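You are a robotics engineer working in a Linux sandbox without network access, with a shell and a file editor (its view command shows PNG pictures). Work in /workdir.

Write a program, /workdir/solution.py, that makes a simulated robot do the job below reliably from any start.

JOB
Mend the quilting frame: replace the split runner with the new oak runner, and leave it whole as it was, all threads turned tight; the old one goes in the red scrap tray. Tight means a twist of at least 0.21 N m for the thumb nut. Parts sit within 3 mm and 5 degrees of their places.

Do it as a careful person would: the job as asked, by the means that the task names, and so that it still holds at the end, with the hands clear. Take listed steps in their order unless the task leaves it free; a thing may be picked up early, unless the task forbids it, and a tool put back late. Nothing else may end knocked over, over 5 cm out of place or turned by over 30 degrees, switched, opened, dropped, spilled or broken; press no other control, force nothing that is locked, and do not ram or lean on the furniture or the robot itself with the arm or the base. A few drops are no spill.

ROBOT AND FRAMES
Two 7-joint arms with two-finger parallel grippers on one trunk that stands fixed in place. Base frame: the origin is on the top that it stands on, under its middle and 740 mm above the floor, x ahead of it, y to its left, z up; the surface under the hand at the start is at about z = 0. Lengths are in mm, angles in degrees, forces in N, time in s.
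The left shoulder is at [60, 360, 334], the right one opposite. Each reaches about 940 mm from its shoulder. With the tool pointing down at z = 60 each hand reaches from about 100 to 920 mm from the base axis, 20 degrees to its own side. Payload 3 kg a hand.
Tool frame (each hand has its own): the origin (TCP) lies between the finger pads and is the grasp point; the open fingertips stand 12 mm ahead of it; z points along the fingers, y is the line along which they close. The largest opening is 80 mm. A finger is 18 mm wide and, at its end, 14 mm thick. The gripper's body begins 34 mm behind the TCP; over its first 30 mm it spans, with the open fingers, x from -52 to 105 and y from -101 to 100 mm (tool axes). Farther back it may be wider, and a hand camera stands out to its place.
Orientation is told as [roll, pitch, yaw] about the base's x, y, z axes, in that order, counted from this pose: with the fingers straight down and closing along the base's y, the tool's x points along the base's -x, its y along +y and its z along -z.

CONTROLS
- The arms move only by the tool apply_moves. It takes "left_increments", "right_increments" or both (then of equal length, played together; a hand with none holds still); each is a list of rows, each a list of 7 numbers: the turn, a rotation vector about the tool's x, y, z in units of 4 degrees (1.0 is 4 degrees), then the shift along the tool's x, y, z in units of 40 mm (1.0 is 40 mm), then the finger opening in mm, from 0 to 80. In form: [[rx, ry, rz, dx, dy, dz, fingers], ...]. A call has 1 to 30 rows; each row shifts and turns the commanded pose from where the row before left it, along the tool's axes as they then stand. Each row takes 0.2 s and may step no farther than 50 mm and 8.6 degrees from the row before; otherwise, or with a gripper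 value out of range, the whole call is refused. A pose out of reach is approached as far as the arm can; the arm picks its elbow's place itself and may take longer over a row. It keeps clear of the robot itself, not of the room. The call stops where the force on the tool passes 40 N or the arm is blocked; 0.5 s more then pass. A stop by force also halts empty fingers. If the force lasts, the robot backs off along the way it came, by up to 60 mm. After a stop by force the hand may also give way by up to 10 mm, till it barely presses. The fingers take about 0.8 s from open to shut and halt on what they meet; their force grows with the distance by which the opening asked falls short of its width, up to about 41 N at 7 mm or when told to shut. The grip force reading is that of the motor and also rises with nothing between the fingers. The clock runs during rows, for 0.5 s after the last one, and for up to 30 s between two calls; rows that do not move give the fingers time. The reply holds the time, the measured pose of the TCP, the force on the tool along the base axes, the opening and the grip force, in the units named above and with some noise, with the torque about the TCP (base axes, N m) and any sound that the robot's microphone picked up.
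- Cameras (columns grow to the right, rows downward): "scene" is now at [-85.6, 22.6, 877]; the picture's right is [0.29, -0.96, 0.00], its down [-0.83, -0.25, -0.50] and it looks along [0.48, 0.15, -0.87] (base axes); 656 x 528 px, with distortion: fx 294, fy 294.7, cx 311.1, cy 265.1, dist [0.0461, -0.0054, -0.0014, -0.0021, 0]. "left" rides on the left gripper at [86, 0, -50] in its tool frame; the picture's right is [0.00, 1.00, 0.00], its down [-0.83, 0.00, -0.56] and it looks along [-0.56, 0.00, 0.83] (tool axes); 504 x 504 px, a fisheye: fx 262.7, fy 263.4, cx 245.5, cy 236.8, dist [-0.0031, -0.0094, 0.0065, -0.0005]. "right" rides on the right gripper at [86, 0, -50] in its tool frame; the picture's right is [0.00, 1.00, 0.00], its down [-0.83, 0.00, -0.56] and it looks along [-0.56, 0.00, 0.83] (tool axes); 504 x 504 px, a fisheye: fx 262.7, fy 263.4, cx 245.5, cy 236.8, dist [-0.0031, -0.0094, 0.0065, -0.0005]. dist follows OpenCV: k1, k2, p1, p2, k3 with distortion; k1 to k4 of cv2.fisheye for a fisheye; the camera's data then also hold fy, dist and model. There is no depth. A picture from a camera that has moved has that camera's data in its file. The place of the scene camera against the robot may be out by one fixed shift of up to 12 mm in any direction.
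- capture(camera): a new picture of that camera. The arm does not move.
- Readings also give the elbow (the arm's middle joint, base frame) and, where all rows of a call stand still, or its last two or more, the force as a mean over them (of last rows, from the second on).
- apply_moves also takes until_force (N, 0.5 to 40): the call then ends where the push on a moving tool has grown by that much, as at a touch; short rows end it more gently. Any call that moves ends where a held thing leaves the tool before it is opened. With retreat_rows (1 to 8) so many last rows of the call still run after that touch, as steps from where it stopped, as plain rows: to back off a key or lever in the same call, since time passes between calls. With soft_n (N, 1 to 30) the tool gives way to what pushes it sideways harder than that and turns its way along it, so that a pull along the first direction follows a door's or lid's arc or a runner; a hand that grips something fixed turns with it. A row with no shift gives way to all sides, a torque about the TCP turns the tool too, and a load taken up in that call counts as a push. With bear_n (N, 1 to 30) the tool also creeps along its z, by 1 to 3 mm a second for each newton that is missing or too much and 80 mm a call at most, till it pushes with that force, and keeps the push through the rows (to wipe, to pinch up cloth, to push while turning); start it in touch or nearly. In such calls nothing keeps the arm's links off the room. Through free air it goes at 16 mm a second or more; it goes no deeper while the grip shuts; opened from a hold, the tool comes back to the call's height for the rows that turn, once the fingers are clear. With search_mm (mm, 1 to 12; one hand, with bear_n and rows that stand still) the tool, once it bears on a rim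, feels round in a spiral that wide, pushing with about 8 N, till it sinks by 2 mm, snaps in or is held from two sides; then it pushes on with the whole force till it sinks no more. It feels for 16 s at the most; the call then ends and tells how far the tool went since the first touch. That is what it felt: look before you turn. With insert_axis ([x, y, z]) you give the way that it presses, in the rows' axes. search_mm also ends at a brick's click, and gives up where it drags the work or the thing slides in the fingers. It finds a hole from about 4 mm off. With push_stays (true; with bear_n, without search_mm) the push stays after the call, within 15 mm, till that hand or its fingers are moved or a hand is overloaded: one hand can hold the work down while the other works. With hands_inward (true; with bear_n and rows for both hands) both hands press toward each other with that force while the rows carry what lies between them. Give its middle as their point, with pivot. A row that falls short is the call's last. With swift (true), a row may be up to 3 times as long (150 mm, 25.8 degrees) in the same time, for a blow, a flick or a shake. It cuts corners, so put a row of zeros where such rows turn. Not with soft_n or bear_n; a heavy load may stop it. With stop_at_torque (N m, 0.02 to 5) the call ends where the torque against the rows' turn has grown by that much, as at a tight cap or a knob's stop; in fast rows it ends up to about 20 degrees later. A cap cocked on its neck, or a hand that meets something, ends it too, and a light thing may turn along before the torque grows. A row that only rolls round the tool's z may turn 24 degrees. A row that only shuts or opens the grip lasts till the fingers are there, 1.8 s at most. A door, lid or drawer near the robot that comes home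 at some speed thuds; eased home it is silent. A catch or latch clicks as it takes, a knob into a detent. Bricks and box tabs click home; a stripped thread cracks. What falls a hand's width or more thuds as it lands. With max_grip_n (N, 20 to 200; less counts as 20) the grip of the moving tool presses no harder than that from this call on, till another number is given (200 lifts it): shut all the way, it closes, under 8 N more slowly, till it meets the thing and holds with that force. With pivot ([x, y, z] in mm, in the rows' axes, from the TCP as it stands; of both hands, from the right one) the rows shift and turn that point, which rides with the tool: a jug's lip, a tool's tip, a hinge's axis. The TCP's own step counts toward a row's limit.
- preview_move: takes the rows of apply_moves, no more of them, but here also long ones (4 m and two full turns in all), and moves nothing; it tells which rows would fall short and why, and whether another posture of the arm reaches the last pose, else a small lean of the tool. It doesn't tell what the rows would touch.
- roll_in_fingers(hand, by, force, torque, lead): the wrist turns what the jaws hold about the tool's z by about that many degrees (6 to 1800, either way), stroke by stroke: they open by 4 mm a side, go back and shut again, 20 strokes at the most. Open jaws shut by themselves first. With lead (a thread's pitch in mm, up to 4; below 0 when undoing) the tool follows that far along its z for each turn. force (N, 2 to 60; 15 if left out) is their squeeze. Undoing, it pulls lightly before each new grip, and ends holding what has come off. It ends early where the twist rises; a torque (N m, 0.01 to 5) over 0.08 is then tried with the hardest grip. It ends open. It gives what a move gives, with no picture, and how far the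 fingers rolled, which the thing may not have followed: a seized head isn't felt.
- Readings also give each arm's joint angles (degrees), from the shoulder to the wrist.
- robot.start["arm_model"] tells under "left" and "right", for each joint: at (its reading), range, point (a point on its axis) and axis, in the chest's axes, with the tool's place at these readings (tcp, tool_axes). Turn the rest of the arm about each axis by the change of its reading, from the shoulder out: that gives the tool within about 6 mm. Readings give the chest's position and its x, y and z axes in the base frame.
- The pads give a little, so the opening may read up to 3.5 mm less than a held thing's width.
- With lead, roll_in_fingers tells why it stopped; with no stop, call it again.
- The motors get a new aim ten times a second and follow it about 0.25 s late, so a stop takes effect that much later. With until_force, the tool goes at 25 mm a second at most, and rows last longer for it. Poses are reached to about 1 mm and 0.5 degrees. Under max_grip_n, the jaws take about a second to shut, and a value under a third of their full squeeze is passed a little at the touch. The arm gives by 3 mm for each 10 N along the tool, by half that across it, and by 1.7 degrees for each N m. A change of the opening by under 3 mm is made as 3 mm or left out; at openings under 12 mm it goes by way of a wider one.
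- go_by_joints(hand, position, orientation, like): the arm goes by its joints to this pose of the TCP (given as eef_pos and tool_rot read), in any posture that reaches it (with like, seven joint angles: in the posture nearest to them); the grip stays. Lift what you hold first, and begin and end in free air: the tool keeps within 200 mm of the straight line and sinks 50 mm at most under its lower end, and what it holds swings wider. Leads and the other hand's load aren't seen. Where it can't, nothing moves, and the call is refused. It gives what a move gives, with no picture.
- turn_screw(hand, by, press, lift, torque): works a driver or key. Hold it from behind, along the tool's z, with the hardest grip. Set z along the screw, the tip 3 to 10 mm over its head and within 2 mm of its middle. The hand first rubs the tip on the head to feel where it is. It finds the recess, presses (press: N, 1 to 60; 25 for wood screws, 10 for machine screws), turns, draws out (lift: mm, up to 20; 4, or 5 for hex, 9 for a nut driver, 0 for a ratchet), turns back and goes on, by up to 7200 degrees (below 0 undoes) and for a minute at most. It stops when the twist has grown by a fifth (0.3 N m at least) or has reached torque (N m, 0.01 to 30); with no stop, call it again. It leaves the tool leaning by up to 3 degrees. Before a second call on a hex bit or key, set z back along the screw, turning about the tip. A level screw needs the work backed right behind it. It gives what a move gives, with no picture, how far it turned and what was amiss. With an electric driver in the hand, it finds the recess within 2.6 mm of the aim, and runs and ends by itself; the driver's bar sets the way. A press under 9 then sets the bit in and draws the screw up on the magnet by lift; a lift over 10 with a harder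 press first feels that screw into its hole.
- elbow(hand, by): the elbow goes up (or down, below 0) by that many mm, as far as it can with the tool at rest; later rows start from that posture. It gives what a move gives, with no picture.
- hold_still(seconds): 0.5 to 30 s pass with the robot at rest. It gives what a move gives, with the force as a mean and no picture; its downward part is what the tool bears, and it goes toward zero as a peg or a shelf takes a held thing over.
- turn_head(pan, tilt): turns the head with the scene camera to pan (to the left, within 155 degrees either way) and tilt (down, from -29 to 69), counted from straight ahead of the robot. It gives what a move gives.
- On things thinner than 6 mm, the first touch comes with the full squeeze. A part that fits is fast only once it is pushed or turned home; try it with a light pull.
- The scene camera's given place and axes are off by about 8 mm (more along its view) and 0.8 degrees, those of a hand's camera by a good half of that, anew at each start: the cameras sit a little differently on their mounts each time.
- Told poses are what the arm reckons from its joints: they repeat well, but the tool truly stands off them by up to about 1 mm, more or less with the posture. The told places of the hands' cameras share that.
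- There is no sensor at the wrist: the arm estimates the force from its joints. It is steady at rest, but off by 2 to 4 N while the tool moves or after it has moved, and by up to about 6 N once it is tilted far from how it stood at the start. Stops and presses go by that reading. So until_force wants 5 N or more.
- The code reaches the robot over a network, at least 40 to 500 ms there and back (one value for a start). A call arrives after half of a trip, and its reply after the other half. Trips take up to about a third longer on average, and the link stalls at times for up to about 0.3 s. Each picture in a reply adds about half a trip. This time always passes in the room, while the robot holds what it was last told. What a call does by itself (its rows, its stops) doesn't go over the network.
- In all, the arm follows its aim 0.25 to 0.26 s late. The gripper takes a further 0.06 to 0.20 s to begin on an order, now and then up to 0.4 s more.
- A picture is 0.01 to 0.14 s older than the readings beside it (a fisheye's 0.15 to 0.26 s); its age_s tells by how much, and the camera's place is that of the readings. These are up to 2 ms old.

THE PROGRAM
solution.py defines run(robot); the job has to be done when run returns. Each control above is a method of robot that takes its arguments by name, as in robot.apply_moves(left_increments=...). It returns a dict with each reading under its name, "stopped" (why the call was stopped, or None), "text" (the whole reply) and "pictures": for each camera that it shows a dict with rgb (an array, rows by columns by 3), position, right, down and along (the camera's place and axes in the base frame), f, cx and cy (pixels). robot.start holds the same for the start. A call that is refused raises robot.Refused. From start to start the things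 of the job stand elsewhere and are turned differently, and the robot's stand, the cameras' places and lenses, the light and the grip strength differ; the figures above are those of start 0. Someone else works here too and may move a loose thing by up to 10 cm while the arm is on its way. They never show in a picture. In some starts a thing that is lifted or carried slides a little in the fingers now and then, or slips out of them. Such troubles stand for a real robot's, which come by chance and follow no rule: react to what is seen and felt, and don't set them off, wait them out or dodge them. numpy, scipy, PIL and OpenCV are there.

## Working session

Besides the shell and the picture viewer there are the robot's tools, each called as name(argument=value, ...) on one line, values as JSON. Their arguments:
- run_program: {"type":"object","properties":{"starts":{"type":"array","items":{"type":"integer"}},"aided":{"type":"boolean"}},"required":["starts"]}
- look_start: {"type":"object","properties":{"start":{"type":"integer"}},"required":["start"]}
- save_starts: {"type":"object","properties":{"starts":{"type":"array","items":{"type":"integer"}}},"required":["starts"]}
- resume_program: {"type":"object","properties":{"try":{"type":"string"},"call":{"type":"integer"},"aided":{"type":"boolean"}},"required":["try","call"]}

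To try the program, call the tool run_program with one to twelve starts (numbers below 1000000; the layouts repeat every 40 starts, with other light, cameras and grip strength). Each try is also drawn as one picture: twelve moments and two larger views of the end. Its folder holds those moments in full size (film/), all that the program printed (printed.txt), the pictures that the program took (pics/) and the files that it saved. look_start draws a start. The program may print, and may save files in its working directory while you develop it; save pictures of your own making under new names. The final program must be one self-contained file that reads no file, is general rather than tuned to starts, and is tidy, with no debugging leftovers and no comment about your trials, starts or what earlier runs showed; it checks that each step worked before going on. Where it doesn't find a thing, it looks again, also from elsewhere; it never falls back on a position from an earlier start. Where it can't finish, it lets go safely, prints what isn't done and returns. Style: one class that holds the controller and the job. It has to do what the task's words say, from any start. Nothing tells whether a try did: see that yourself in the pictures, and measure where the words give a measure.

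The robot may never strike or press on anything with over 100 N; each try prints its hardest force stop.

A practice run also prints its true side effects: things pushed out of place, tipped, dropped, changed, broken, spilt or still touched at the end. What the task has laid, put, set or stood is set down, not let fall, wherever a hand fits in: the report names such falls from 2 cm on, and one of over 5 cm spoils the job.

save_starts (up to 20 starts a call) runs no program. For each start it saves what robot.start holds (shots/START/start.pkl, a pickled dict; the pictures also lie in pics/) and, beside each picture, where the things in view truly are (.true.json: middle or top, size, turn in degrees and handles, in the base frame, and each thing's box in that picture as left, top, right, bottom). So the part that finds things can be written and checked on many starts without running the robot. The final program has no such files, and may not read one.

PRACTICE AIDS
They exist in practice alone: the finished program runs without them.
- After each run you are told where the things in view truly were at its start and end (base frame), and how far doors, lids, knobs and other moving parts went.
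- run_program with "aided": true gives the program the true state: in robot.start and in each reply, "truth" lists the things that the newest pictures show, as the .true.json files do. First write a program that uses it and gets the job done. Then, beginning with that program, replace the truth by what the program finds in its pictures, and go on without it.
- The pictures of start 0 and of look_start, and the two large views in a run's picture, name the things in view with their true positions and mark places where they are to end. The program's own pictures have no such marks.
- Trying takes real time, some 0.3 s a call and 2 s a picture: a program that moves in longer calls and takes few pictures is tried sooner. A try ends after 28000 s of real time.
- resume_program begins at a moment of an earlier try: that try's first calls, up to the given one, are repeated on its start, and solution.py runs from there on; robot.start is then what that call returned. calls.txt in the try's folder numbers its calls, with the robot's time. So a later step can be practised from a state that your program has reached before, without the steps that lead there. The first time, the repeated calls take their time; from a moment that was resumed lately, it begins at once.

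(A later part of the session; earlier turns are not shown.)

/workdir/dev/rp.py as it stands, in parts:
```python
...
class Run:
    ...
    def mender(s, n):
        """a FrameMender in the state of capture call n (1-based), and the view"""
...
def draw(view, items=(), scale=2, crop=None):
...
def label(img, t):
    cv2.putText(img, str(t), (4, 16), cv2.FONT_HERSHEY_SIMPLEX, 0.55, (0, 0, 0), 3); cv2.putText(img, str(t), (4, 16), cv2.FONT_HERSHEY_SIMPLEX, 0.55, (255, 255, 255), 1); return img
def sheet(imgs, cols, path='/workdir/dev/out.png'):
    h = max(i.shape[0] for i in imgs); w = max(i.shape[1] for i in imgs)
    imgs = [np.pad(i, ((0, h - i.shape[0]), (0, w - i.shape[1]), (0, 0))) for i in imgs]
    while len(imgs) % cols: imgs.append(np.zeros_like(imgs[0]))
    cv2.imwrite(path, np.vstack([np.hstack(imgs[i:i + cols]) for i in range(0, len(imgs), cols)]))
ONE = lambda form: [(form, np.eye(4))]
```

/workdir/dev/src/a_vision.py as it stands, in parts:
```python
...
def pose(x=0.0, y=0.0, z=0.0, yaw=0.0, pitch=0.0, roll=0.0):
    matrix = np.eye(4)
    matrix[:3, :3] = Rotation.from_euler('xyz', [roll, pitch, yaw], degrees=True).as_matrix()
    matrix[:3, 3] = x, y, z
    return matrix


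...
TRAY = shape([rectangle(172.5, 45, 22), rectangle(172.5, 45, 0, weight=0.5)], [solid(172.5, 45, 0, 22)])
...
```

```bash
cd /workdir/dev; sed -n 735,765p src/b_job.py; ls /workdir /workdir/runs | head -80; ls /workdir/runs/009_start42
```

```text
        tool = goal @ np.linalg.inv(thing.grip)
        self.glide(hand, pose(z=28) @ tool)
        height = self.touch_down(hand, tool[2, 3] - 6) - tool[2, 3]
        if height > 3:
            height = self.touch_down(hand, tool[2, 3] - 6, 9.0) - tool[2, 3]
        if not self.holds(hand):
            return False
        if not -4.5 < height < 3:
            self.lift(hand)
            return False
        self.let_go(hand, goal[2, 3])
        self.rise(hand, 60)
        return self.see_loose(self.look(hand), thing, 40) and apart(thing.pose, goal) < 15

    def peek(self, hand, target, see):
        """Looks past the held part at where it is to go, till that is seen where the hand expects it."""
        thing = self.held[hand]
        for attempt in range(6):
            obstacles = self.obstacles([thing, self.tray])
            goal = self.best_goal(hand, thing.grip, self.goals(thing, target), obstacles)[1]
            above = levelled(goal @ np.linalg.inv(thing.grip), TRAVEL + 20 * attempt)
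            stops = [above @ pose(y=s * (0 if thing.form is NUT else 120)) for s in SIDES]
            stops.sort(key=lambda stop: self.strain(hand, stop, obstacles) + apart(stop, self.stand) / 50)
            self.travel(hand, stops[0])
            view = self.look(hand)
            if not self.holds(hand):
                return None
            if see(view) and min(apart(goal, other) for other, _ in self.goals(thing, target)) < 15:
                return view
        return None

/workdir:
dev
pics
runs
shots
solution.py
start0

/workdir/runs:
002_start1
004_start2
005_start39
006_start2
007_start2
007_start22
007_start29
008_start40
008_start41
008_start42
008_start43
008_start44
008_start46
009_start40
009_start41
009_start42
009_start43
009_start44
009_start45
009_start47
009_start48
009_start49
009_start51
009_start52
009_start53
calls.txt
film
film.png
log.pkl
pics
printed.txt
solution.py
```

View /workdir/runs/009_start42/film.png

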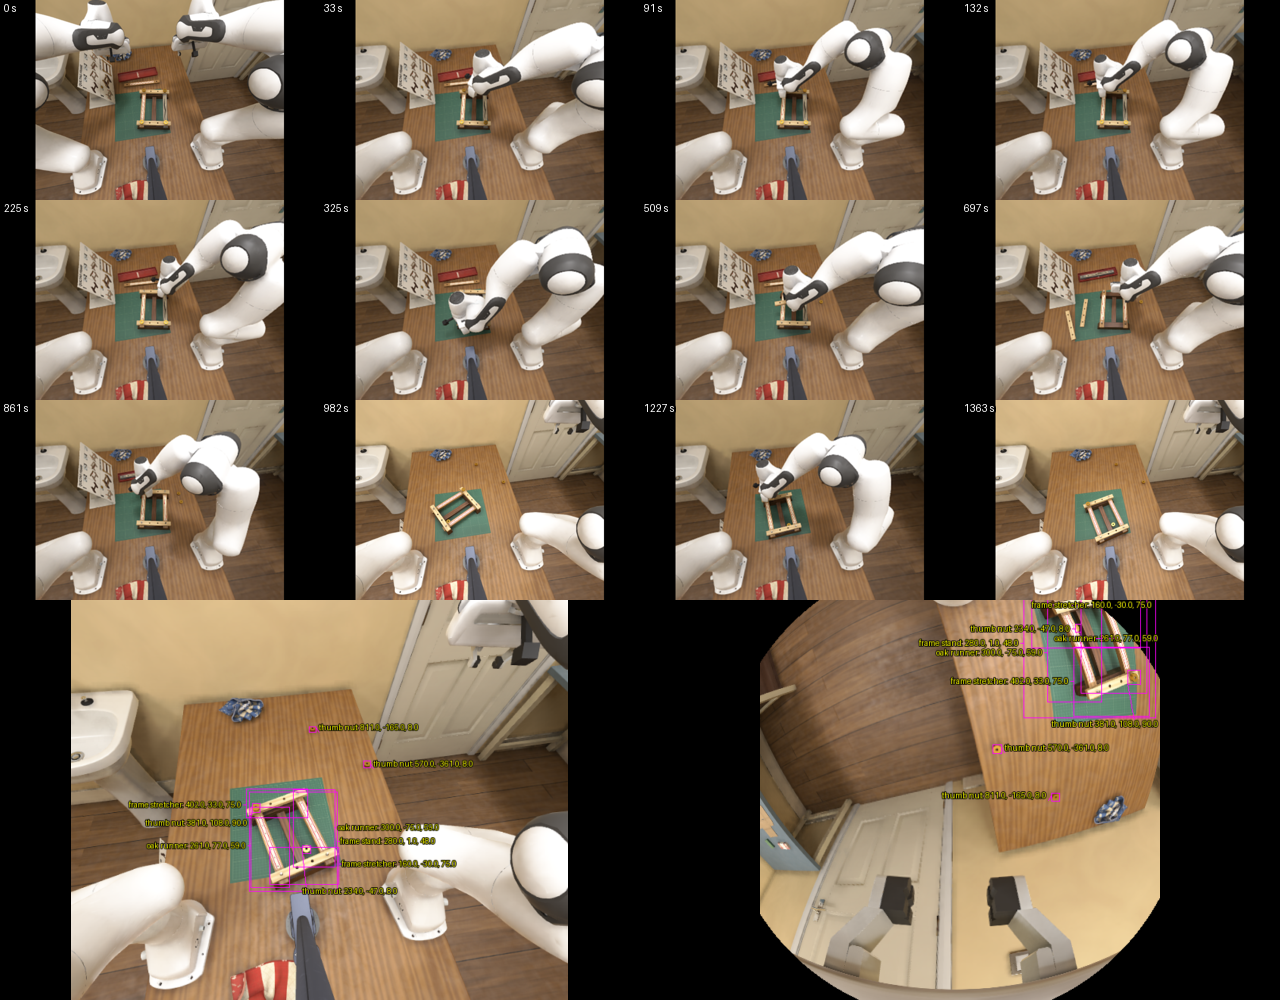

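```bash
cd /workdir/runs; grep -l twists */printed.txt; grep -h -B14 -A2 twists 009_start*/printed.txt | grep -v '^$' | cut -c1-260 | head -90
```

```text
009_start42/printed.txt
009_start53/printed.txt
  837.0 #423   touch_down right 101.87 9.00 -> 104.89 (478.3 -14.9 104.9 y21.6) F[-0.8, -1.3, 2.2] w27.2
    start 104.9 [-0.8, -1.5, 2.2] [0.22, 0.08, -0.09] 27.2 35.9 18.6
    first 84 104.5 [-0.8, -3.1, 2.1] [0.08, 0.12, -0.07] 27.2 36.5 96.3
    stroke 384 102.8 [0.4, 0.0, 0.7] [0.09, 0.13, 0.1] 27.5 17.6 102.4
    stroke 684 101.3 [-2.7, -3.5, 0.8] [0.46, 0.0, 0.0] 27.5 18.0 102.4
    stroke 984 100.8 [2.0, -3.8, 0.3] [0.32, 0.18, -0.19] 27.5 17.4 103.5
    stroke 1284 99.2 [-1.6, -2.1, 1.0] [0.3, -0.04, 0.04] 27.5 17.1 102.3
    stroke 1584 98.0 [0.8, -1.1, -0.3] [0.15, 0.07, 0.07] 27.5 17.6 102.4
    stroke 1884 97.3 [-0.5, -1.0, 0.5] [0.19, 0.07, 0.0] 27.5 18.0 103.7
    stroke 2184 95.9 [0.5, -2.7, -0.1] [0.31, 0.12, 0.1] 27.2 21.3 103.1
    stroke 2484 94.4 [0.4, -1.6, -0.7] [0.34, 0.12, 0.33] 26.9 17.3 102.6
    stroke 2784 94.1 [-1.1, -3.6, 2.1] [0.11, 0.19, 0.1] 27.5 19.4 102.2
    stroke 3084 93.9 [0.2, -2.7, 4.8] [0.32, -0.02, 0.0] 27.2 20.1 104.2
  918.4 #447   !! apply_moves None ['heard: thud, thud, thud, thud']
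twists [0.02, -0.03, -0.06, -0.06, 0.06] [0.62]
    end 91.6 [1.5, 0.7, 1.2] [-0.04, -0.1, 0.62] 29.1 36.0 -142.5
  928.2 #457     recognise view (340.7 -68.3 0.0 y-10.3) 130 2.50 -> fit(339.2 49.9 -0.1 y-45.5) s0.24 n140 d0.32 
--
  933.2 #414   settle right (408.5 56.8 114.7 y48.3) -> None [ 0.16 -0.1  -0.28 -0.14  0.1   0.05]
  935.3 #415   touch_down right 101.20 -> 104.08 (408.2 57.0 104.1 y48.2) F[-1.7, -0.8, 1.1] w26.6
    start 104.1 [-1.5, -0.5, 1.1] [0.21, -0.47, 0.11] 26.6 47.0 1.5
    first 102 103.7 [-0.5, 0.2, 4.9] [0.27, -0.24, 0.14] 26.6 47.3 95.2
    stroke 402 101.4 [1.0, -0.3, -0.2] [0.29, -0.24, 0.02] 27.1 18.2 101.5
    stroke 702 100.2 [-0.9, -0.4, 0.5] [0.2, -0.14, -0.01] 26.9 16.8 102.4
    stroke 1002 98.6 [-0.9, -1.0, 1.0] [0.24, -0.34, -0.07] 26.8 18.4 102.8
    stroke 1302 97.9 [-0.6, -2.8, 0.4] [0.35, -0.1, 0.08] 26.8 19.4 103.1
    stroke 1602 96.9 [0.8, -4.6, 0.1] [0.38, -0.05, -0.01] 26.8 19.3 103.2
    stroke 1902 95.9 [1.6, -2.7, 0.1] [0.22, -0.17, -0.03] 26.8 18.4 103.0
    stroke 2202 94.7 [-1.4, -1.6, 1.2] [0.28, -0.23, 0.17] 27.5 22.0 102.2
    stroke 2502 93.5 [1.0, 0.0, 0.7] [0.43, 0.07, 0.04] 27.1 18.2 102.9
    stroke 2802 93.4 [0.3, -1.5, 5.0] [0.05, -0.11, -0.06] 24.8 0.6 102.9
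    stroke 3102 90.8 [0.0, -0.2, 0.7] [0.2, -0.02, 0.21] 24.8 0.0 103.5
twists [-0.12, -0.05, 0.0, -0.14, 0.05] [0.03, 0.02, -0.21, 0.0, -0.18, 0.08, -0.04, 0.04, -0.08, -0.05, 0.01, -0.12, 0.02, -0.02, -0.07, -0.05, -0.08, -0.04, -0.11, -0.1, 0.0, -0.07, -0.03, 0.05, 0.07, -0.01, -0.09, -0.01, -0.2, 0.03]
    end 90.0 [0.8, -0.5, 0.6] [0.41, 0.02, 0.03] 0.0 35.9 -65.6
 1066.2 #478     recognise view (310.3 -53.2 0.0 y16.5) 130 2.50 -> fit(260.0 -54.1 -1.4 y57.1) s0.16 n68 d0.40 
--
 1250.5 #543   touch_down right 106.64 -> 115.27 (385.7 11.4 115.3 y95.1) F[-0.5, -0.3, -0.5] w26.5
 1252.4 #544   touch_down right 106.64 9.00 -> 109.37 (385.2 11.4 109.4 y95.0) F[-0.8, 0.3, 1.1] w26.5
    start 109.4 [-0.8, 0.1, 0.9] [0.25, -0.25, 0.08] 26.5 47.0 -46.8
    first 150 108.8 [-1.9, 0.7, 1.2] [0.14, -0.18, 0.03] 26.5 46.6 94.7
    stroke 450 106.9 [-0.8, 0.2, 2.2] [0.29, -0.26, -0.1] 27.3 18.0 102.1
    stroke 750 105.5 [-1.3, -2.6, 0.9] [0.28, -0.14, 0.21] 27.3 18.3 102.7
    stroke 1050 104.1 [-1.5, -0.2, 0.7] [0.24, -0.39, -0.1] 27.3 18.4 102.7
    stroke 1350 102.8 [-0.4, 0.6, 1.5] [0.24, -0.25, -0.03] 27.3 18.5 102.3
    stroke 1650 101.8 [0.9, -1.2, -0.8] [0.34, -0.08, 0.02] 27.3 17.9 103.2
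    stroke 1950 100.6 [-2.2, 0.7, -0.3] [0.19, -0.37, 0.17] 27.2 17.6 102.6
    stroke 2250 99.7 [-0.6, 0.7, 1.0] [0.16, -0.24, 0.17] 27.1 21.3 102.9
    stroke 2550 98.3 [-0.1, 1.0, 1.2] [0.19, -0.16, 0.2] 27.2 19.3 103.0
    stroke 2850 97.4 [-0.6, -0.7, 2.3] [0.29, -0.22, 0.27] 27.2 19.2 102.2
    stroke 3150 95.6 [0.6, 2.0, 1.1] [0.36, -0.3, 0.15] 27.2 18.5 102.6
twists [0.15, 0.07, 0.02, 0.0, 0.09] [-0.09, 0.39, 0.1, 0.59]
    end 95.5 [-0.3, -0.2, -1.5] [0.56, -0.23, 0.59] 26.6 46.9 -142.5
 1352.0 #581    see_frame view -> True (396.8 -135.8 0.2 y62.3)
```

```bash
cd /workdir/runs; grep -l roll_in */solution.py; for r in 002_start1 004_start2 005_start39 006_start2 007_start2; do echo == $r; grep -c . $r/printed.txt; grep -i -n "roll" $r/calls.txt | head -12; done; ls /workdir/dev
```

```text
004_start2/solution.py
007_start2/solution.py
007_start22/solution.py
007_start29/solution.py
== 002_start1
== 004_start2
107
14:14 83.5 s roll_in_fingers
16:16 157.4 s roll_in_fingers
18:18 188.9 s roll_in_fingers
== 005_start39
106
== 006_start2
201
== 007_start2
74
53:53 87.7 s roll_in_fingers
0_plan.png
20_plan.png
base.py
base2.py
build.sh
cal006.npy
cam.py
geo.py
geo2.py
leaf.png
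m.png
m2.png
m_a.png
m_b.png
mont.py
out.png
p0.txt
p1.txt
rp.py
shotsheet.py
src
src_v1
t1.py
t_cal.py
t_dims.py
t_ground.py
t_plan.py
t_scene.py
truth.py
viz.pygrep: 002_start1/printed.txt: No such file or directory
grep: 002_start1/calls.txt: No such file or directory
```

```bash
cd /workdir/runs; grep -n -i -B3 -A8 "roll_in" 004_start2/solution.py | head -80; cut -c1-330 004_start2/printed.txt | sed -n 1,110p | grep -i -n "roll\|twist\|stopp" | head -30; grep -i -n "roll" 007_start*/printed.txt | cut -c1-400 | head
```

```text
48-    b.move(h,n+[0,0,6],[0,0,0],g=45); b.cap(h)
49-    b.fingers(h,0); b.cap(h)
50-    for i in range(5):
51:        o=b.call('roll_in_fingers',hand=h,by=-1800,force=30,lead=-1.0); print(o['text'])
52-        b.cap(h)
53-        if o[h+'_grip_width']<30: break
54-    b.grip[h]=0 if o[h+'_grip_width']<30 else 45
55-    p,R=b.pose(h)
56-    b.move(h,p+[0,0,25],R2rpy(R)); b.cap(h)
57-    b.move(h,p+[0,0,25],[0,0,0]); b.cap(h)
58-    b.move(h,p+[50,0,20],[0,0,0]); b.cap(h)
59-    b.move(h,[640,-100,100],[0,0,0]); b.cap(h)
24:['stopped', 'text', 'time_s', 'left_eef_pos', 'left_tool_rot', 'left_contact_force', 'left_ft_torque', 'left_grip_width', 'left_grasp_force', 'left_joint angles', 'left_elbow', 'right_eef_pos', 'right_tool_rot', 'right_contact_force', 'right_ft_torque', 'right_grip_width', 'right_grasp_force', 'right_joint angles', 'right_elbow'
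54:fingers rolled: -981.0
78:fingers rolled: -900.0
100:fingers rolled: -360.0
102:stopped: it has come off its thread and is still held
007_start2/printed.txt:39:roll -> t 87.7 [478.6, -15.1, 94.6] [0.0, 0.1, 29.1] F [-0.1, 0.1, -0.9] T 0.02 w 41.8 0.1 q [41, 22, -2, 129, 1, 29, 10] the twist at the wrist rose to the torque asked for {'fingers rolled': 206.0, 'strokes': 5}
007_start22/printed.txt:39:roll -> t 116.5 [388.2, 103.4, 96.4] [0.0, -0.2, -163.3] F [-0.5, -0.2, 0.9] T -0.04 w 41.8 0.1 q [38, 26, 17, 123, -13, 33, -133] the twist at the wrist rose to the torque asked for {'fingers rolled': 347.0, 'strokes': 6}
```

```bash
cd /workdir/runs; grep -n -B22 -A22 "roll_in" 007_start2/solution.py | cut -c1-220| tail -60; sed -n 25,74p 007_start2/printed.txt | cut -c1-250
```

```text
66-    gj('left',[400,480,400],[0,0,20])
67-    b.cap('scene','parked')
68-    F=b.near('frame stand',[0,0]); c=np.array(F['centre'],float); fy=F['yaw']
69-    u=np.array([np.cos(np.radians(fy)),np.sin(np.radians(fy)),0]); v=np.array([-u[1],u[0],0]); c[2]=0
70-    for yaw,z,pit in ((0,230,20),(90,230,20),(180,230,20),(180,150,0),(90,170,-10),(0,150,0)):
71-        d=np.array([np.cos(np.radians(yaw)),np.sin(np.radians(yaw)),0])
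72-        gj(h,c+z*Z+(d*40 if pit>0 else -d*10),[0,pit,yaw]); b.cap(h,'early'); still(h,1); b.cap(h,'calib')
73-    gj(h,[700,0,150],[0,0,90]); gj(h,[400,-330,150],[0,0,0]); gj(h,[300,200,150],[0,0,180])
74-    n=c+125*u+78*v; y0=b.az(h,n)+45
75-    gj(h,n+150*Z,[0,0,y0]); b.cap(h,'nut above'); n=np.array(b.near('thumb nut',n)['centre'],float)
76-    b.move(h,n+16*Z,[0,0,y0],g=38); b.move(h,n+6*Z,[0,0,y0],step=2.5); still(h)
77-    def nut():
78-        b.cap(h,'n'); print('   NUT',b.near('thumb nut',n)['centre'],b.near('thumb nut',n)['yaw'],'stand',[(t['centre'],t['yaw']) for t in b.T if t['name']=='frame stand'])
79-    def turn(a,k,**kw):
80-        o=b.call('apply_moves',right_increments=[[0,0,a/4,0,0,0,b.grip[h]]]*k+[[0,0,0,0,0,0,b.grip[h]]]*2,**kw); b.show(h,o,f'turn {a*k}'); 
81-        s=[l for l in o['text'].split('\n') if 'sound' in l or 'hear' in l]
82-        if s: print(s)
83-    b.fingers(h,0); still(h); nut()
84-    for i in range(5): turn(-2,1)
85-    nut(); turn(-10,8); nut(); turn(10,7); nut()
86-    turn(1,30-2,stop_at_torque=.2); still(h); nut()
87-    turn(-10,9); nut()
88:    o=b.call('roll_in_fingers',hand=h,by=360,torque=.3,lead=1.25); b.show(h,o,'roll'); nut()
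89-    b.grip[h]=38; p,r=b.pose(h); b.move(h,p,[0,0,y0+40]); b.fingers(h,0); nut()
90-    for i in range(14):
91-        turn(3,1)
92-        if i%3==2: nut()
93-    for i in range(4): turn(5,3); nut()
94-    b.fingers(h,40); p,r=b.pose(h); b.move(h,p+100*Z,r)
95-    gj(h,[450,-50,250],[0,0,0]); gj('left',[480,270,230],[0,-40,-90]); b.cap('left','hand side')
96-    gj(h,[450,-50,250],[0,0,90]);b.cap('left','hand side')
turn -2 -> t 43.2 [478.6, -15.1, 95.8] [0.1, 0.0, 88.4] F [-0.4, -0.9, 1.8] T 0.01 w 26.9 36.9 q [40, 22, 0, 129, 0, 30, -49] None {}
turn -2 -> t 44.4 [478.7, -15.3, 95.8] [0.1, 0.0, 90.4] F [0.0, -0.9, 1.4] T -0.12 w 26.9 36.6 q [39, 22, 0, 129, 0, 30, -51] None {}
turn -2 -> t 45.6 [478.7, -15.4, 95.8] [0.1, 0.0, 92.3] F [0.0, 0.2, -0.5] T -0.08 w 26.7 37.3 q [39, 22, 1, 129, 0, 30, -53] None {}
turn -2 -> t 46.8 [478.7, -15.4, 95.9] [0.1, -0.1, 94.2] F [-0.4, 0.1, 0.3] T -0.18 w 26.7 37.0 q [38, 22, 1, 129, 0, 30, -54] None {}
   NUT [479.0, -15.0, 90.0] -10.0 stand [([342.0, -70.0, 48.0], -10.0)]
turn -80 -> t 49.5 [479.2, -14.6, 96.6] [0.0, -0.2, 174.7] F [-0.5, 2.4, 1.3] T -0.07 w 26.7 37.3 q [22, 23, 17, 128, -13, 30, -126] None {}
   NUT [479.0, -15.0, 90.0] 71.0 stand [([342.0, -70.0, 48.0], -10.0)]
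turn 70 -> t 52.0 [478.9, -15.5, 96.2] [0.1, -0.1, 104.3] F [0.1, 0.3, 0.4] T 0.04 w 26.7 36.6 q [34, 22, 5, 129, -4, 30, -62] None {}
   NUT [479.0, -15.0, 90.0] 0.0 stand [([342.0, -70.0, 48.0], -10.0)]
turn 28 -> t 54.4 [478.8, -15.5, 96.2] [0.1, -0.1, 99.9] F [-0.1, 1.2, 0.8] T 0.03 w 26.7 37.0 q [34, 22, 5, 129, -3, 30, -58] stopped in row 6 (right hand): the torque grew by the amount asked; the commanded pose is now the measured one {'stopped in
still -> t 55.4 [478.8, -15.5, 96.2] [0.1, -0.1, 100.0] F [-0.2, 1.2, 0.8] T 0.18 w 26.7 36.9 q [34, 22, 5, 129, -3, 30, -58] None {}
   NUT [479.0, -15.0, 90.0] -4.0 stand [([342.0, -70.0, 48.0], -10.0)]
turn -90 -> t 58.3 [479.3, -14.6, 96.7] [0.0, -0.2, -169.5] F [0.5, 3.6, -0.9] T -0.02 w 26.7 37.4 q [16, 24, 22, 128, -17, 31, -139] None {}
   NUT [479.0, -15.0, 90.0] 86.0 stand [([342.0, -70.0, 48.0], -10.0)]
roll -> t 87.7 [478.6, -15.1, 94.6] [0.0, 0.1, 29.1] F [-0.1, 0.1, -0.9] T 0.02 w 41.8 0.1 q [41, 22, -2, 129, 1, 29, 10] the twist at the wrist rose to the torque asked for {'fingers rolled': 206.0, 'strokes': 5}
   NUT [479.0, -15.0, 90.0] -16.0 stand [([342.0, -70.0, 48.0], -10.0)]
move [478.6 -15.1  94.6] [  0.    0.  124.5] -> t 90.8 [478.6, -14.8, 95.1] [0.1, 0.0, 124.6] F [-1.1, -0.5, -0.8] T 0.18 w 37.8 0.1 q [22, 23, 17, 128, -13, 30, -76] None {}
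fingers 0 -> t 92.0 [478.4, -14.9, 95.0] [0.1, 0.0, 124.4] F [-0.3, 1.2, -0.7] T 0.14 w 26.9 36.7 q [22, 23, 16, 128, -13, 30, -76] None {}
   NUT [479.0, -15.0, 90.0] -16.0 stand [([342.0, -70.0, 48.0], -10.0)]
turn 3 -> t 93.3 [478.4, -14.9, 95.0] [0.1, 0.0, 121.7] F [-0.7, 0.8, -0.8] T 0.03 w 26.7 37.0 q [22, 23, 16, 128, -12, 30, -74] None {}
turn 3 -> t 94.5 [478.3, -14.7, 95.0] [0.1, 0.0, 118.8] F [-0.6, 1.4, 0.8] T 0.25 w 26.7 37.0 q [23, 23, 16, 128, -12, 30, -71] None {}
turn 3 -> t 95.7 [478.3, -14.7, 94.9] [0.1, 0.0, 116.0] F [0.9, 0.0, 0.5] T 0.34 w 26.7 37.2 q [24, 23, 15, 128, -12, 30, -68] None {}
   NUT [479.0, -15.0, 90.0] -17.0 stand [([342.0, -70.0, 48.0], -10.0)]
turn 3 -> t 97.1 [478.3, -14.7, 94.9] [0.1, 0.0, 113.1] F [-0.1, -0.2, -0.3] T 0.42 w 26.7 36.9 q [24, 23, 15, 128, -11, 30, -66] None {}
turn 3 -> t 98.3 [478.3, -14.6, 94.8] [0.1, 0.1, 110.2] F [-1.2, 0.1, 0.8] T 0.48 w 26.9 37.4 q [25, 23, 14, 128, -11, 30, -63] None {}
turn 3 -> t 99.5 [478.4, -15.0, 94.8] [0.1, 0.1, 107.2] F [-1.4, 0.1, 1.2] T 0.39 w 27.1 37.6 q [25, 23, 14, 128, -10, 30, -60] None {}
   NUT [479.0, -16.0, 90.0] -20.0 stand [([342.0, -70.0, 48.0], -10.0)]
turn 3 -> t 100.8 [478.4, -15.1, 94.8] [0.1, 0.1, 103.9] F [0.1, -0.3, -0.9] T 0.21 w 27.3 37.0 q [26, 23, 13, 128, -10, 30, -57] None {}
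turn 3 -> t 102.0 [478.4, -15.0, 94.8] [0.1, 0.1, 101.1] F [-0.8, 0.3, -0.1] T 0.15 w 27.3 37.3 q [26, 22, 13, 128, -10, 30, -55] None {}
turn 3 -> t 103.2 [478.4, -14.8, 94.7] [0.1, 0.1, 97.6] F [-0.1, 1.0, -1.1] T 0.17 w 27.3 37.0 q [27, 22, 12, 128, -9, 30, -52] None {}
   NUT [479.0, -16.0, 90.0] -20.0 stand [([342.0, -70.0, 48.0], -10.0)]
turn 3 -> t 104.5 [478.5, -14.9, 94.7] [0.1, 0.1, 94.7] F [1.1, 0.7, -0.5] T -0.05 w 27.2 37.0 q [27, 22, 12, 128, -9, 30, -49] None {}
turn 3 -> t 105.7 [478.5, -14.8, 94.7] [0.1, 0.1, 91.6] F [0.7, 0.9, -0.5] T -0.04 w 26.9 36.9 q [28, 22, 11, 128, -8, 30, -46] None {}
turn 3 -> t 106.8 [478.6, -14.7, 94.6] [0.1, 0.1, 88.5] F [1.0, -0.7, -1.0] T -0.05 w 26.8 36.8 q [28, 22, 10, 128, -8, 30, -43] None {}
   NUT [479.0, -16.0, 90.0] -20.0 stand [([342.0, -70.0, 48.0], -10.0)]
turn 3 -> t 108.2 [478.6, -15.2, 94.6] [0.1, 0.1, 85.9] F [-0.7, -0.7, 1.7] T 0.21 w 26.7 37.0 q [29, 22, 10, 128, -8, 30, -41] None {}
turn 3 -> t 109.4 [478.6, -15.1, 94.6] [0.1, 0.2, 83.2] F [0.4, 1.5, 0.7] T 0.27 w 26.7 37.5 q [29, 22, 10, 128, -7, 30, -39] None {}
turn 15 -> t 111.0 [478.8, -15.2, 94.5] [0.1, 0.0, 67.8] F [-1.0, -0.8, 0.9] T 0.14 w 27.3 36.6 q [32, 22, 7, 129, -5, 29, -25] None {}
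   NUT [479.0, -16.0, 90.0] -20.0 stand [([342.0, -70.0, 48.0], -10.0)]
turn 15 -> t 112.7 [479.0, -15.2, 94.4] [0.1, 0.0, 52.9] F [-0.5, 0.6, 1.2] T 0.03 w 26.7 37.0 q [35, 22, 4, 129, -3, 29, -11] None {}
   NUT [479.0, -16.0, 90.0] -21.0 stand [([342.0, -70.0, 48.0], -10.0)]
turn 15 -> t 114.4 [478.9, -15.4, 94.3] [0.0, -0.1, 37.6] F [2.1, -1.9, -1.5] T 0.09 w 27.3 37.0 q [39, 22, 0, 129, 0, 29, 2] None {}
   NUT [479.0, -16.0, 90.0] -21.0 stand [([342.0, -70.0, 48.0], -10.0)]
turn 15 -> t 116.1 [478.8, -15.5, 94.3] [0.0, -0.1, 23.1] F [-0.5, -1.2, -0.7] T 0.19 w 26.7 37.0 q [42, 22, -2, 129, 2, 29, 15] None {}
   NUT [479.0, -16.0, 90.0] -21.0 stand [([342.0, -70.0, 48.0], -10.0)]
fingers 40 -> t 117.2 [478.8, -15.5, 94.2] [0.0, -0.1, 22.5] F [-0.4, -1.2, -0.8] T -0.04 w 39.7 0.0 q [42, 22, -3, 129, 2, 29, 16] None {}
move [478.8 -15.5 194.2] [ 0.  -0.1 22.5] -> t 118.4 [478.8, -15.0, 195.5] [0.0, -0.2, 22.5] F [-0.9, -1.0, -0.7] T 0.13 w 39.7 0.0 q [42, 10, -3, 128, 1, 42, 17] None {}
gj [450. -50. 250.] [0, 0, 0] like [ 38.  -2.   0. 134.   0.  48.  38.] -> t 119.9 [450.4, -50.3, 249.8] [0.1, -0.3, 0.1] F [0.4, 0.3, -1.2] T 0.06 w 39.7 0.0 q [42, -2, -4, 134, 0, 48, 39] None {}
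gj [480. 270. 230.] [0, -40, -90] like [ 12. -11.   0. 148.   0.  43. -78.] -> t 123.5 [480.1, 270.0, 229.8] [0.0, -39.9, -90.1] F [0.8, 1.7, 1.5] T -0.17 w 80.0 0.0 q [42, -12, -42, 148, 44, 50, -122] None {}
gj [450. -50. 250.] [0, 0, 90] like [ 38.  -2.   0. 134.   0.  48. -52.] -> t 126.6 [450.2, -50.5, 250.0] [-0.1, -0.1, 90.0] F [-1.1, -0.3, -1.1] T 0.07 w 39.7 0.0 q [42, -2, -4, 134, 0, 48, -51] None {}
```

```bash
cd /workdir/runs; grep -h '!!' 008*/printed.txt 009*/printed.txt | cut -c1-200 | awk '{$1="";$2="";print}' | sort | uniq -c | sort -rn | head -30; for r in 008* 009*; do echo "== $r: $(grep -h 'Not finished\|mended\|Error' $r/printed.txt | head -2)"; grep -B3 -A3 'left the tool' $r/printed.txt | cut -c1-190 | head -24; done | head -170
```

```text
      2   !! go_by_joints stopped (right hand): the held thing left the tool; the commanded pose is now the measured one ['heard: thud']
      2   !! apply_moves stopped in row 26 (right hand): the held thing left the tool; the commanded pose is now the measured one []
      2   !! apply_moves stopped in row 2 (right hand): the held thing left the tool; the commanded pose is now the measured one []
      1   !! apply_moves stopped in row 6 (left hand): the held thing left the tool; the commanded pose is now the measured one []
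      1   !! apply_moves stopped in row 25 (right hand): the held thing left the tool; the commanded pose is now the measured one []
      1   !! apply_moves stopped in row 21 (right hand): the held thing left the tool; the commanded pose is now the measured one []
      1   !! apply_moves None ['heard: thud, thud, thud, thud']
== 008_start40: Not finished: split runner could not be brought to its place.
== 008_start41: Not finished: the fingers could not be brought round split runner.
  553.8 #229   settle right (240.0 -87.9 98.8 y47.2) -> None [-0.19  0.12  0.16 -0.04 -0.29  0.21]
  555.5 #230   touch_down right 82.81 8.00 -> 83.55 (240.4 -87.6 83.5 y46.9) F[0.5, 0.0, 2.8] w44.1
  557.5 #233   follow view stretcher 2 -> None [ -0.55  -0.11 -15.43  -0.05  -0.32   0.3 ] looks [ -0.58  -0.11 -15.36  -0.06  -0.37   0.3 ]
  560.7 #235   !! apply_moves stopped in row 2 (right hand): the held thing left the tool; the commanded pose is now the measured one []
  562.0 #236   let_go right 0 -> None (240.3 -88.3 150.3 y46.9) F[0.2, 0.9, -0.7] w40.1
  562.0 #236  take -> None 
  562.0 #236  >take stretcher 2 spot
--
  612.6 #283   settle left (278.1 -229.2 85.1 y-42.8) -> None [-0.27 -1.14 -0.09 -0.01 -0.1   0.07]
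  614.4 #284   touch_down left 69.14 8.00 -> 69.92 (279.0 -229.4 69.9 y-42.9) F[-0.2, -0.4, 1.5] w43.5
  616.8 #287   follow view split runner -> None [ -0.69   0.2  -19.43   0.07   0.13   0.  ] looks [ -0.66   0.3  -19.26   0.39   0.05   0.01]
  618.6 #288   !! apply_moves stopped in row 6 (left hand): the held thing left the tool; the commanded pose is now the measured one []
  621.0 #290   let_go left 0 -> None (279.0 -228.5 150.0 y-42.8) F[-0.3, -0.3, -0.6] w40.1
  621.0 #290  take -> None 
  621.0 #290  >take split runner tray
== 008_start42: Not finished: the right camera could not be checked against the frame.
== 008_start43: Not finished: split runner could not be brought to its place.
== 008_start44: Not finished: it found no way there; nothing moved.
== 008_start46: Not finished: split runner could not be brought to its place.
== 009_start40: Not finished: split runner could not be brought to its place.
== 009_start41: Not finished: split runner could not be brought to its place.
== 009_start42: Not finished: thumb nut 1 could not be brought to its place.
  993.2 #488   see_mounted view thumb nut 1 -> fit(485.0 -11.9 82.9 y-60.7) s0.78 n39 d0.17 
  999.2 #493   settle right (485.0 -11.9 115.9 y90.0) -> None [ 0.43 -0.05  0.24 -0.06 -0.31  0.02]
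 1001.2 #494   touch_down right 97.88 8.00 -> 98.05 (485.1 -12.2 98.0 y90.0) F[0.3, 0.2, 1.6] w44.2
 1027.0 #498   !! apply_moves stopped in row 26 (right hand): the held thing left the tool; the commanded pose is now the measured one []
 1076.1 #505   unscrew right -> None (486.5 -11.2 110.3 y-107.0) F[0.5, 0.2, 0.5] w0.0
 1077.2 #506   let_go right 0 -> None (486.3 -11.1 110.1 y-107.4) F[0.3, 0.1, 0.7] w33.9
 1077.2 #506  take -> None 
--
 1087.6 #515   see_mounted view thumb nut 1 -> fit(474.7 36.7 82.5 y-39.7) s0.70 n35 d0.19 
 1093.5 #520   settle right (474.7 36.7 115.5 y-150.0) -> None [-0.08  0.1   0.22 -0.02  0.21 -0.15]
 1095.5 #521   touch_down right 97.51 8.00 -> 97.49 (474.6 36.0 97.5 y-150.0) F[-0.2, -1.5, 0.3] w44.2
 1101.6 #522   !! apply_moves stopped in row 25 (right hand): the held thing left the tool; the commanded pose is now the measured one []
 1171.4 #532   unscrew right -> None (475.8 37.5 109.9 y-113.4) F[0.7, -0.3, 0.0] w0.0
 1172.8 #533   let_go right 0 -> None (475.8 37.5 109.9 y-113.8) F[0.7, -0.3, 0.0] w33.9
 1172.8 #533  take -> None 
--
 1181.4 #541   see_mounted view thumb nut 1 -> fit(461.6 84.6 82.6 y-20.7) s0.69 n35 d0.21 
 1183.3 #542   settle right (461.6 84.6 115.6 y-120.0) -> None [ 0.06 -0.27 -2.04  0.2   0.03 -0.02]
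 1185.5 #543   touch_down right 97.59 8.00 -> 97.12 (461.9 84.8 97.1 y-120.0) F[0.6, 0.1, 1.0] w44.2
 1198.5 #545   !! apply_moves stopped in row 26 (right hand): the held thing left the tool; the commanded pose is now the measured one []
 1262.0 #554   unscrew right -> None (461.3 85.4 109.3 y-108.3) F[0.5, -0.9, -1.2] w0.0
 1263.4 #555   let_go right 0 -> None (461.3 85.6 109.2 y-108.7) F[0.7, -1.3, -1.0] w33.9
 1263.4 #555  take -> None 
--
== 009_start43: Not finished: split runner could not be brought to its place.
== 009_start44: Not finished: split runner could not be brought to its place.
  274.6 #106   follow view thumb nut 2 -> None [  0.02  -0.05 -19.26  -0.     0.     0.  ] looks [  0.06  -0.06 -19.32  -0.05   0.29   0.  ]
  277.3 #108  take -> right 
  277.3 #108  >lay_down right spot
  282.5 #109   !! go_by_joints stopped (right hand): the held thing left the tool; the commanded pose is now the measured one ['heard: thud']
  284.9 #112   let_go right 0 -> None (475.6 -75.1 149.7 y45.3) F[-2.1, 1.2, 0.9] w34.0
  284.9 #112  lay_down -> False 
  284.9 #112  >take thumb nut 2 spot
== 009_start45: Not finished: thumb nut 1 could not be brought to its place.
== 009_start47: Not finished: split runner could not be brought to its place.
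  134.3 #42    follow view thumb nut 1 -> None [  0.02   0.24 -19.96  -0.    -0.     0.  ] looks [  0.26   0.26 -20.03  -0.02  -0.44   0.  ]
  137.5 #44   take -> right 
  137.5 #44   >lay_down right spot
  143.4 #45    !! go_by_joints stopped (right hand): the held thing left the tool; the commanded pose is now the measured one ['heard: thud']
  146.4 #48    let_go right 0 -> None (639.0 130.3 147.0 y32.2) F[1.1, -0.1, -0.2] w34.0
  146.4 #48   lay_down -> False 
  146.4 #48   >take thumb nut 1 spot
== 009_start48: Not finished: split runner could not be brought to its place.
== 009_start49: Not finished: split runner could not be brought to its place.
== 009_start51: Not finished: thumb nut 4 was not found.
  423.6 #163   touch_down right 97.18 8.00 -> 96.84 (150.9 -18.3 96.8 y29.8) F[-0.8, -0.6, 0.4] w44.1
  498.6 #174   unscrew right -> None (150.4 -18.7 109.2 y-87.7) F[0.6, 0.2, 0.2] w26.5
  499.5 #176   follow view thumb nut 4 -> None [  0.04   0.23 -19.16  -0.     0.     0.  ] looks [  0.14   0.26 -19.22  -0.01   0.09   0.  ]
  502.4 #178   !! apply_moves stopped in row 2 (right hand): the held thing left the tool; the commanded pose is now the measured one []
  503.8 #179   let_go right 0 -> None (151.2 -17.9 149.7 y-87.7) F[-0.7, -0.3, -0.3] w33.9
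  503.8 #179  take -> None 
  503.8 #179  >take thumb nut 4 spot
== 009_start52: Not finished: split runner could not be brought to its place.
== 009_start53: Not finished: the fingers could not be brought round thumb nut 2.
```

```bash
cd /workdir/dev; grep -n -A22 '>lay_down.*tray' ../runs/009_start40/printed.txt | cut -c1-200 | head -40; cat ../shots/0/pics/*scene.true.json | python3 -c "
import json,sys
d=json.load(sys.stdin)
for t in d if isinstance(d,list) else d.get('things',d):
    if 'tray' in str(t): print(t)"
```

```text
163:  641.5 #268  >lay_down left tray
164-  648.0 #271   follow view split runner -> None [  0.56   0.23 -19.53   0.1   -0.07  -0.03] looks [  0.56   0.29 -19.52   0.29  -0.07  -0.03]
165-  648.0 #271    recognise view (381.6 -167.4 0.0 y-1.6) 130 2.00 40 [10,10,1.50,0.10] f -> fit(363.0 -171.9 -5.1 y-1.4) s0.75 n119 d1.27 
166-  648.0 #271   see_loose view scrap tray -> True 
167-  650.9 #274   follow view split runner -> None [  0.56   0.23 -19.53   0.1   -0.07  -0.03] looks [  0.56   0.29 -19.52   0.29  -0.07  -0.03]
168-  650.9 #274    recognise view (363.0 -171.9 0.0 y-1.4) 130 2.00 40 [10,10,1.50,0.10] f -> fit(363.7 -171.8 -5.6 y-1.5) s0.85 n123 d1.59 
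169-  650.9 #274   see_loose view scrap tray -> True 
170-  654.5 #277   follow view split runner -> None [  0.56   0.23 -19.53   0.1   -0.07  -0.03] looks [  0.56   0.29 -19.52   0.29  -0.07  -0.03]
171-  659.4 #279   touch_down left 11.94 -> 24.40 (363.9 -172.2 24.4 y-1.7) F[-0.1, -0.4, 0.4] w29.5
172-  660.8 #280   touch_down left 11.94 9.00 -> 24.30 (364.1 -172.4 24.3 y-1.7) F[-0.4, 0.2, -0.9] w29.5
173-  662.8 #281  lay_down -> False 
174:  662.8 #281  >lay_down left tray
175-  665.4 #284   follow view split runner -> None [  0.56   0.23 -19.53   0.1   -0.07  -0.03] looks [  0.56   0.29 -19.52   0.29  -0.07  -0.03]
176-  665.4 #284    recognise view (363.7 -171.8 0.0 y-1.5) 130 2.00 40 [10,10,1.50,0.10] f -> fit(361.5 -171.9 -5.3 y-1.4) s0.76 n121 d1.53 
177-  665.4 #284   see_loose view scrap tray -> True 
178-  668.8 #287   follow view split runner -> None [  0.56   0.23 -19.53   0.1   -0.07  -0.03] looks [  0.56   0.29 -19.52   0.29  -0.07  -0.03]
179-  673.8 #289   touch_down left 12.27 -> 24.29 (361.3 -172.1 24.3 y-1.7) F[-0.3, -0.8, -0.5] w29.5
180-  675.2 #290   touch_down left 12.27 9.00 -> 24.18 (361.3 -172.0 24.2 y-1.7) F[-0.9, -1.9, -1.3] w29.5
181-  677.2 #291  lay_down -> False 
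182:  677.2 #291  >lay_down left tray
183-  679.8 #294   follow view split runner -> None [  0.56   0.23 -19.53   0.1   -0.07  -0.03] looks [  0.56   0.29 -19.52   0.29  -0.07  -0.03]
184-  679.8 #294    recognise view (361.5 -171.9 0.0 y-1.4) 130 2.00 40 [10,10,1.50,0.10] f -> fit(361.1 -171.7 -5.2 y-1.4) s0.74 n119 d1.79 
185-  679.8 #294   see_loose view scrap tray -> False 
186-  683.0 #297   follow view split runner -> None [  0.56   0.23 -19.53   0.1   -0.07  -0.03] looks [  0.56   0.29 -19.52   0.29  -0.07  -0.03]
187-  683.0 #297    recognise view (361.5 -171.9 0.0 y-1.4) 130 2.00 40 [10,10,1.50,0.10] f -> fit(363.6 -171.6 -5.4 y-1.5) s0.83 n121 d1.40 
188-  683.0 #297   see_loose view scrap tray -> True 
189-  686.7 #300   follow view split runner -> None [  0.56   0.23 -19.53   0.1   -0.07  -0.03] looks [  0.56   0.29 -19.52   0.29  -0.07  -0.03]
190-  691.7 #302   touch_down left 12.18 -> 23.90 (363.3 -172.2 23.9 y-1.3) F[0.0, -0.1, -0.1] w29.5
191-  693.0 #303   touch_down left 12.18 9.00 -> 23.90 (363.0 -172.4 23.9 y-1.3) F[0.2, -0.3, 0.7] w29.5
192-  694.9 #304  lay_down -> False 
193:  694.9 #304  >lay_down left tray
194-  697.6 #307   follow view split runner -> None [  0.56   0.23 -19.53   0.1   -0.07  -0.03] looks [  0.56   0.29 -19.52   0.29  -0.07  -0.03]
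195-  697.6 #307    recognise view (363.6 -171.6 0.0 y-1.5) 130 2.00 40 [10,10,1.50,0.10] f -> fit(361.6 -171.8 -5.2 y-1.4) s0.75 n120 d1.62 
196-  697.6 #307   see_loose view scrap tray -> False 
197-  700.3 #310   follow view split runner -> None [  0.56   0.23 -19.53   0.1   -0.07  -0.03] looks [  0.56   0.29 -19.52   0.29  -0.07  -0.03]
198-  700.3 #310    recognise view (363.6 -171.6 0.0 y-1.5) 130 2.00 40 [10,10,1.50,0.10] f -> fit(363.6 -171.5 -5.4 y-1.4) s0.87 n124 d1.40 
199-  700.3 #310   see_loose view scrap tray -> True 
200-  703.7 #313   follow view split runner -> None [  0.56   0.23 -19.53   0.1   -0.07  -0.03] looks [  0.56   0.29 -19.52   0.29  -0.07  -0.03]
201-  708.7 #315   touch_down left 12.12 -> 24.01 (363.1 -172.1 24.0 y-1.3) F[-0.7, -1.0, 0.4] w29.5
202-  710.0 #316   touch_down left 12.12 9.00 -> 24.01 (363.3 -172.1 24.0 y-1.3) F[-1.1, -1.4, 0.5] w29.5
{'name': 'scrap tray', 'top': [380.0, -169.0, 4.0], 'size': [84.0, 339.0], 'yaw': -91.0}
{'name': 'red scrap tray', 'centre': [380.0, -169.0, 11.0], 'size': [90.0, 345.0, 22.0], 'yaw': -91.0, 'tilt': 0, 'foot_top_z': [0.0, 22.0], 'box': [384, 244, 429, 346]}
```

```bash
cd /workdir/dev; cat > t2.py <<'E'
from rp import *
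R=Run('009_start40')
ims=[]
for n in (271,277):
    m,v=R.mender(n)
    ims.append(label(draw(v,[(ONE(TRAY),pose(380,-169,0,-1.3))],2),n))
sheet(ims,2)
E
python3 t2.py
```

```text
(no output)
```

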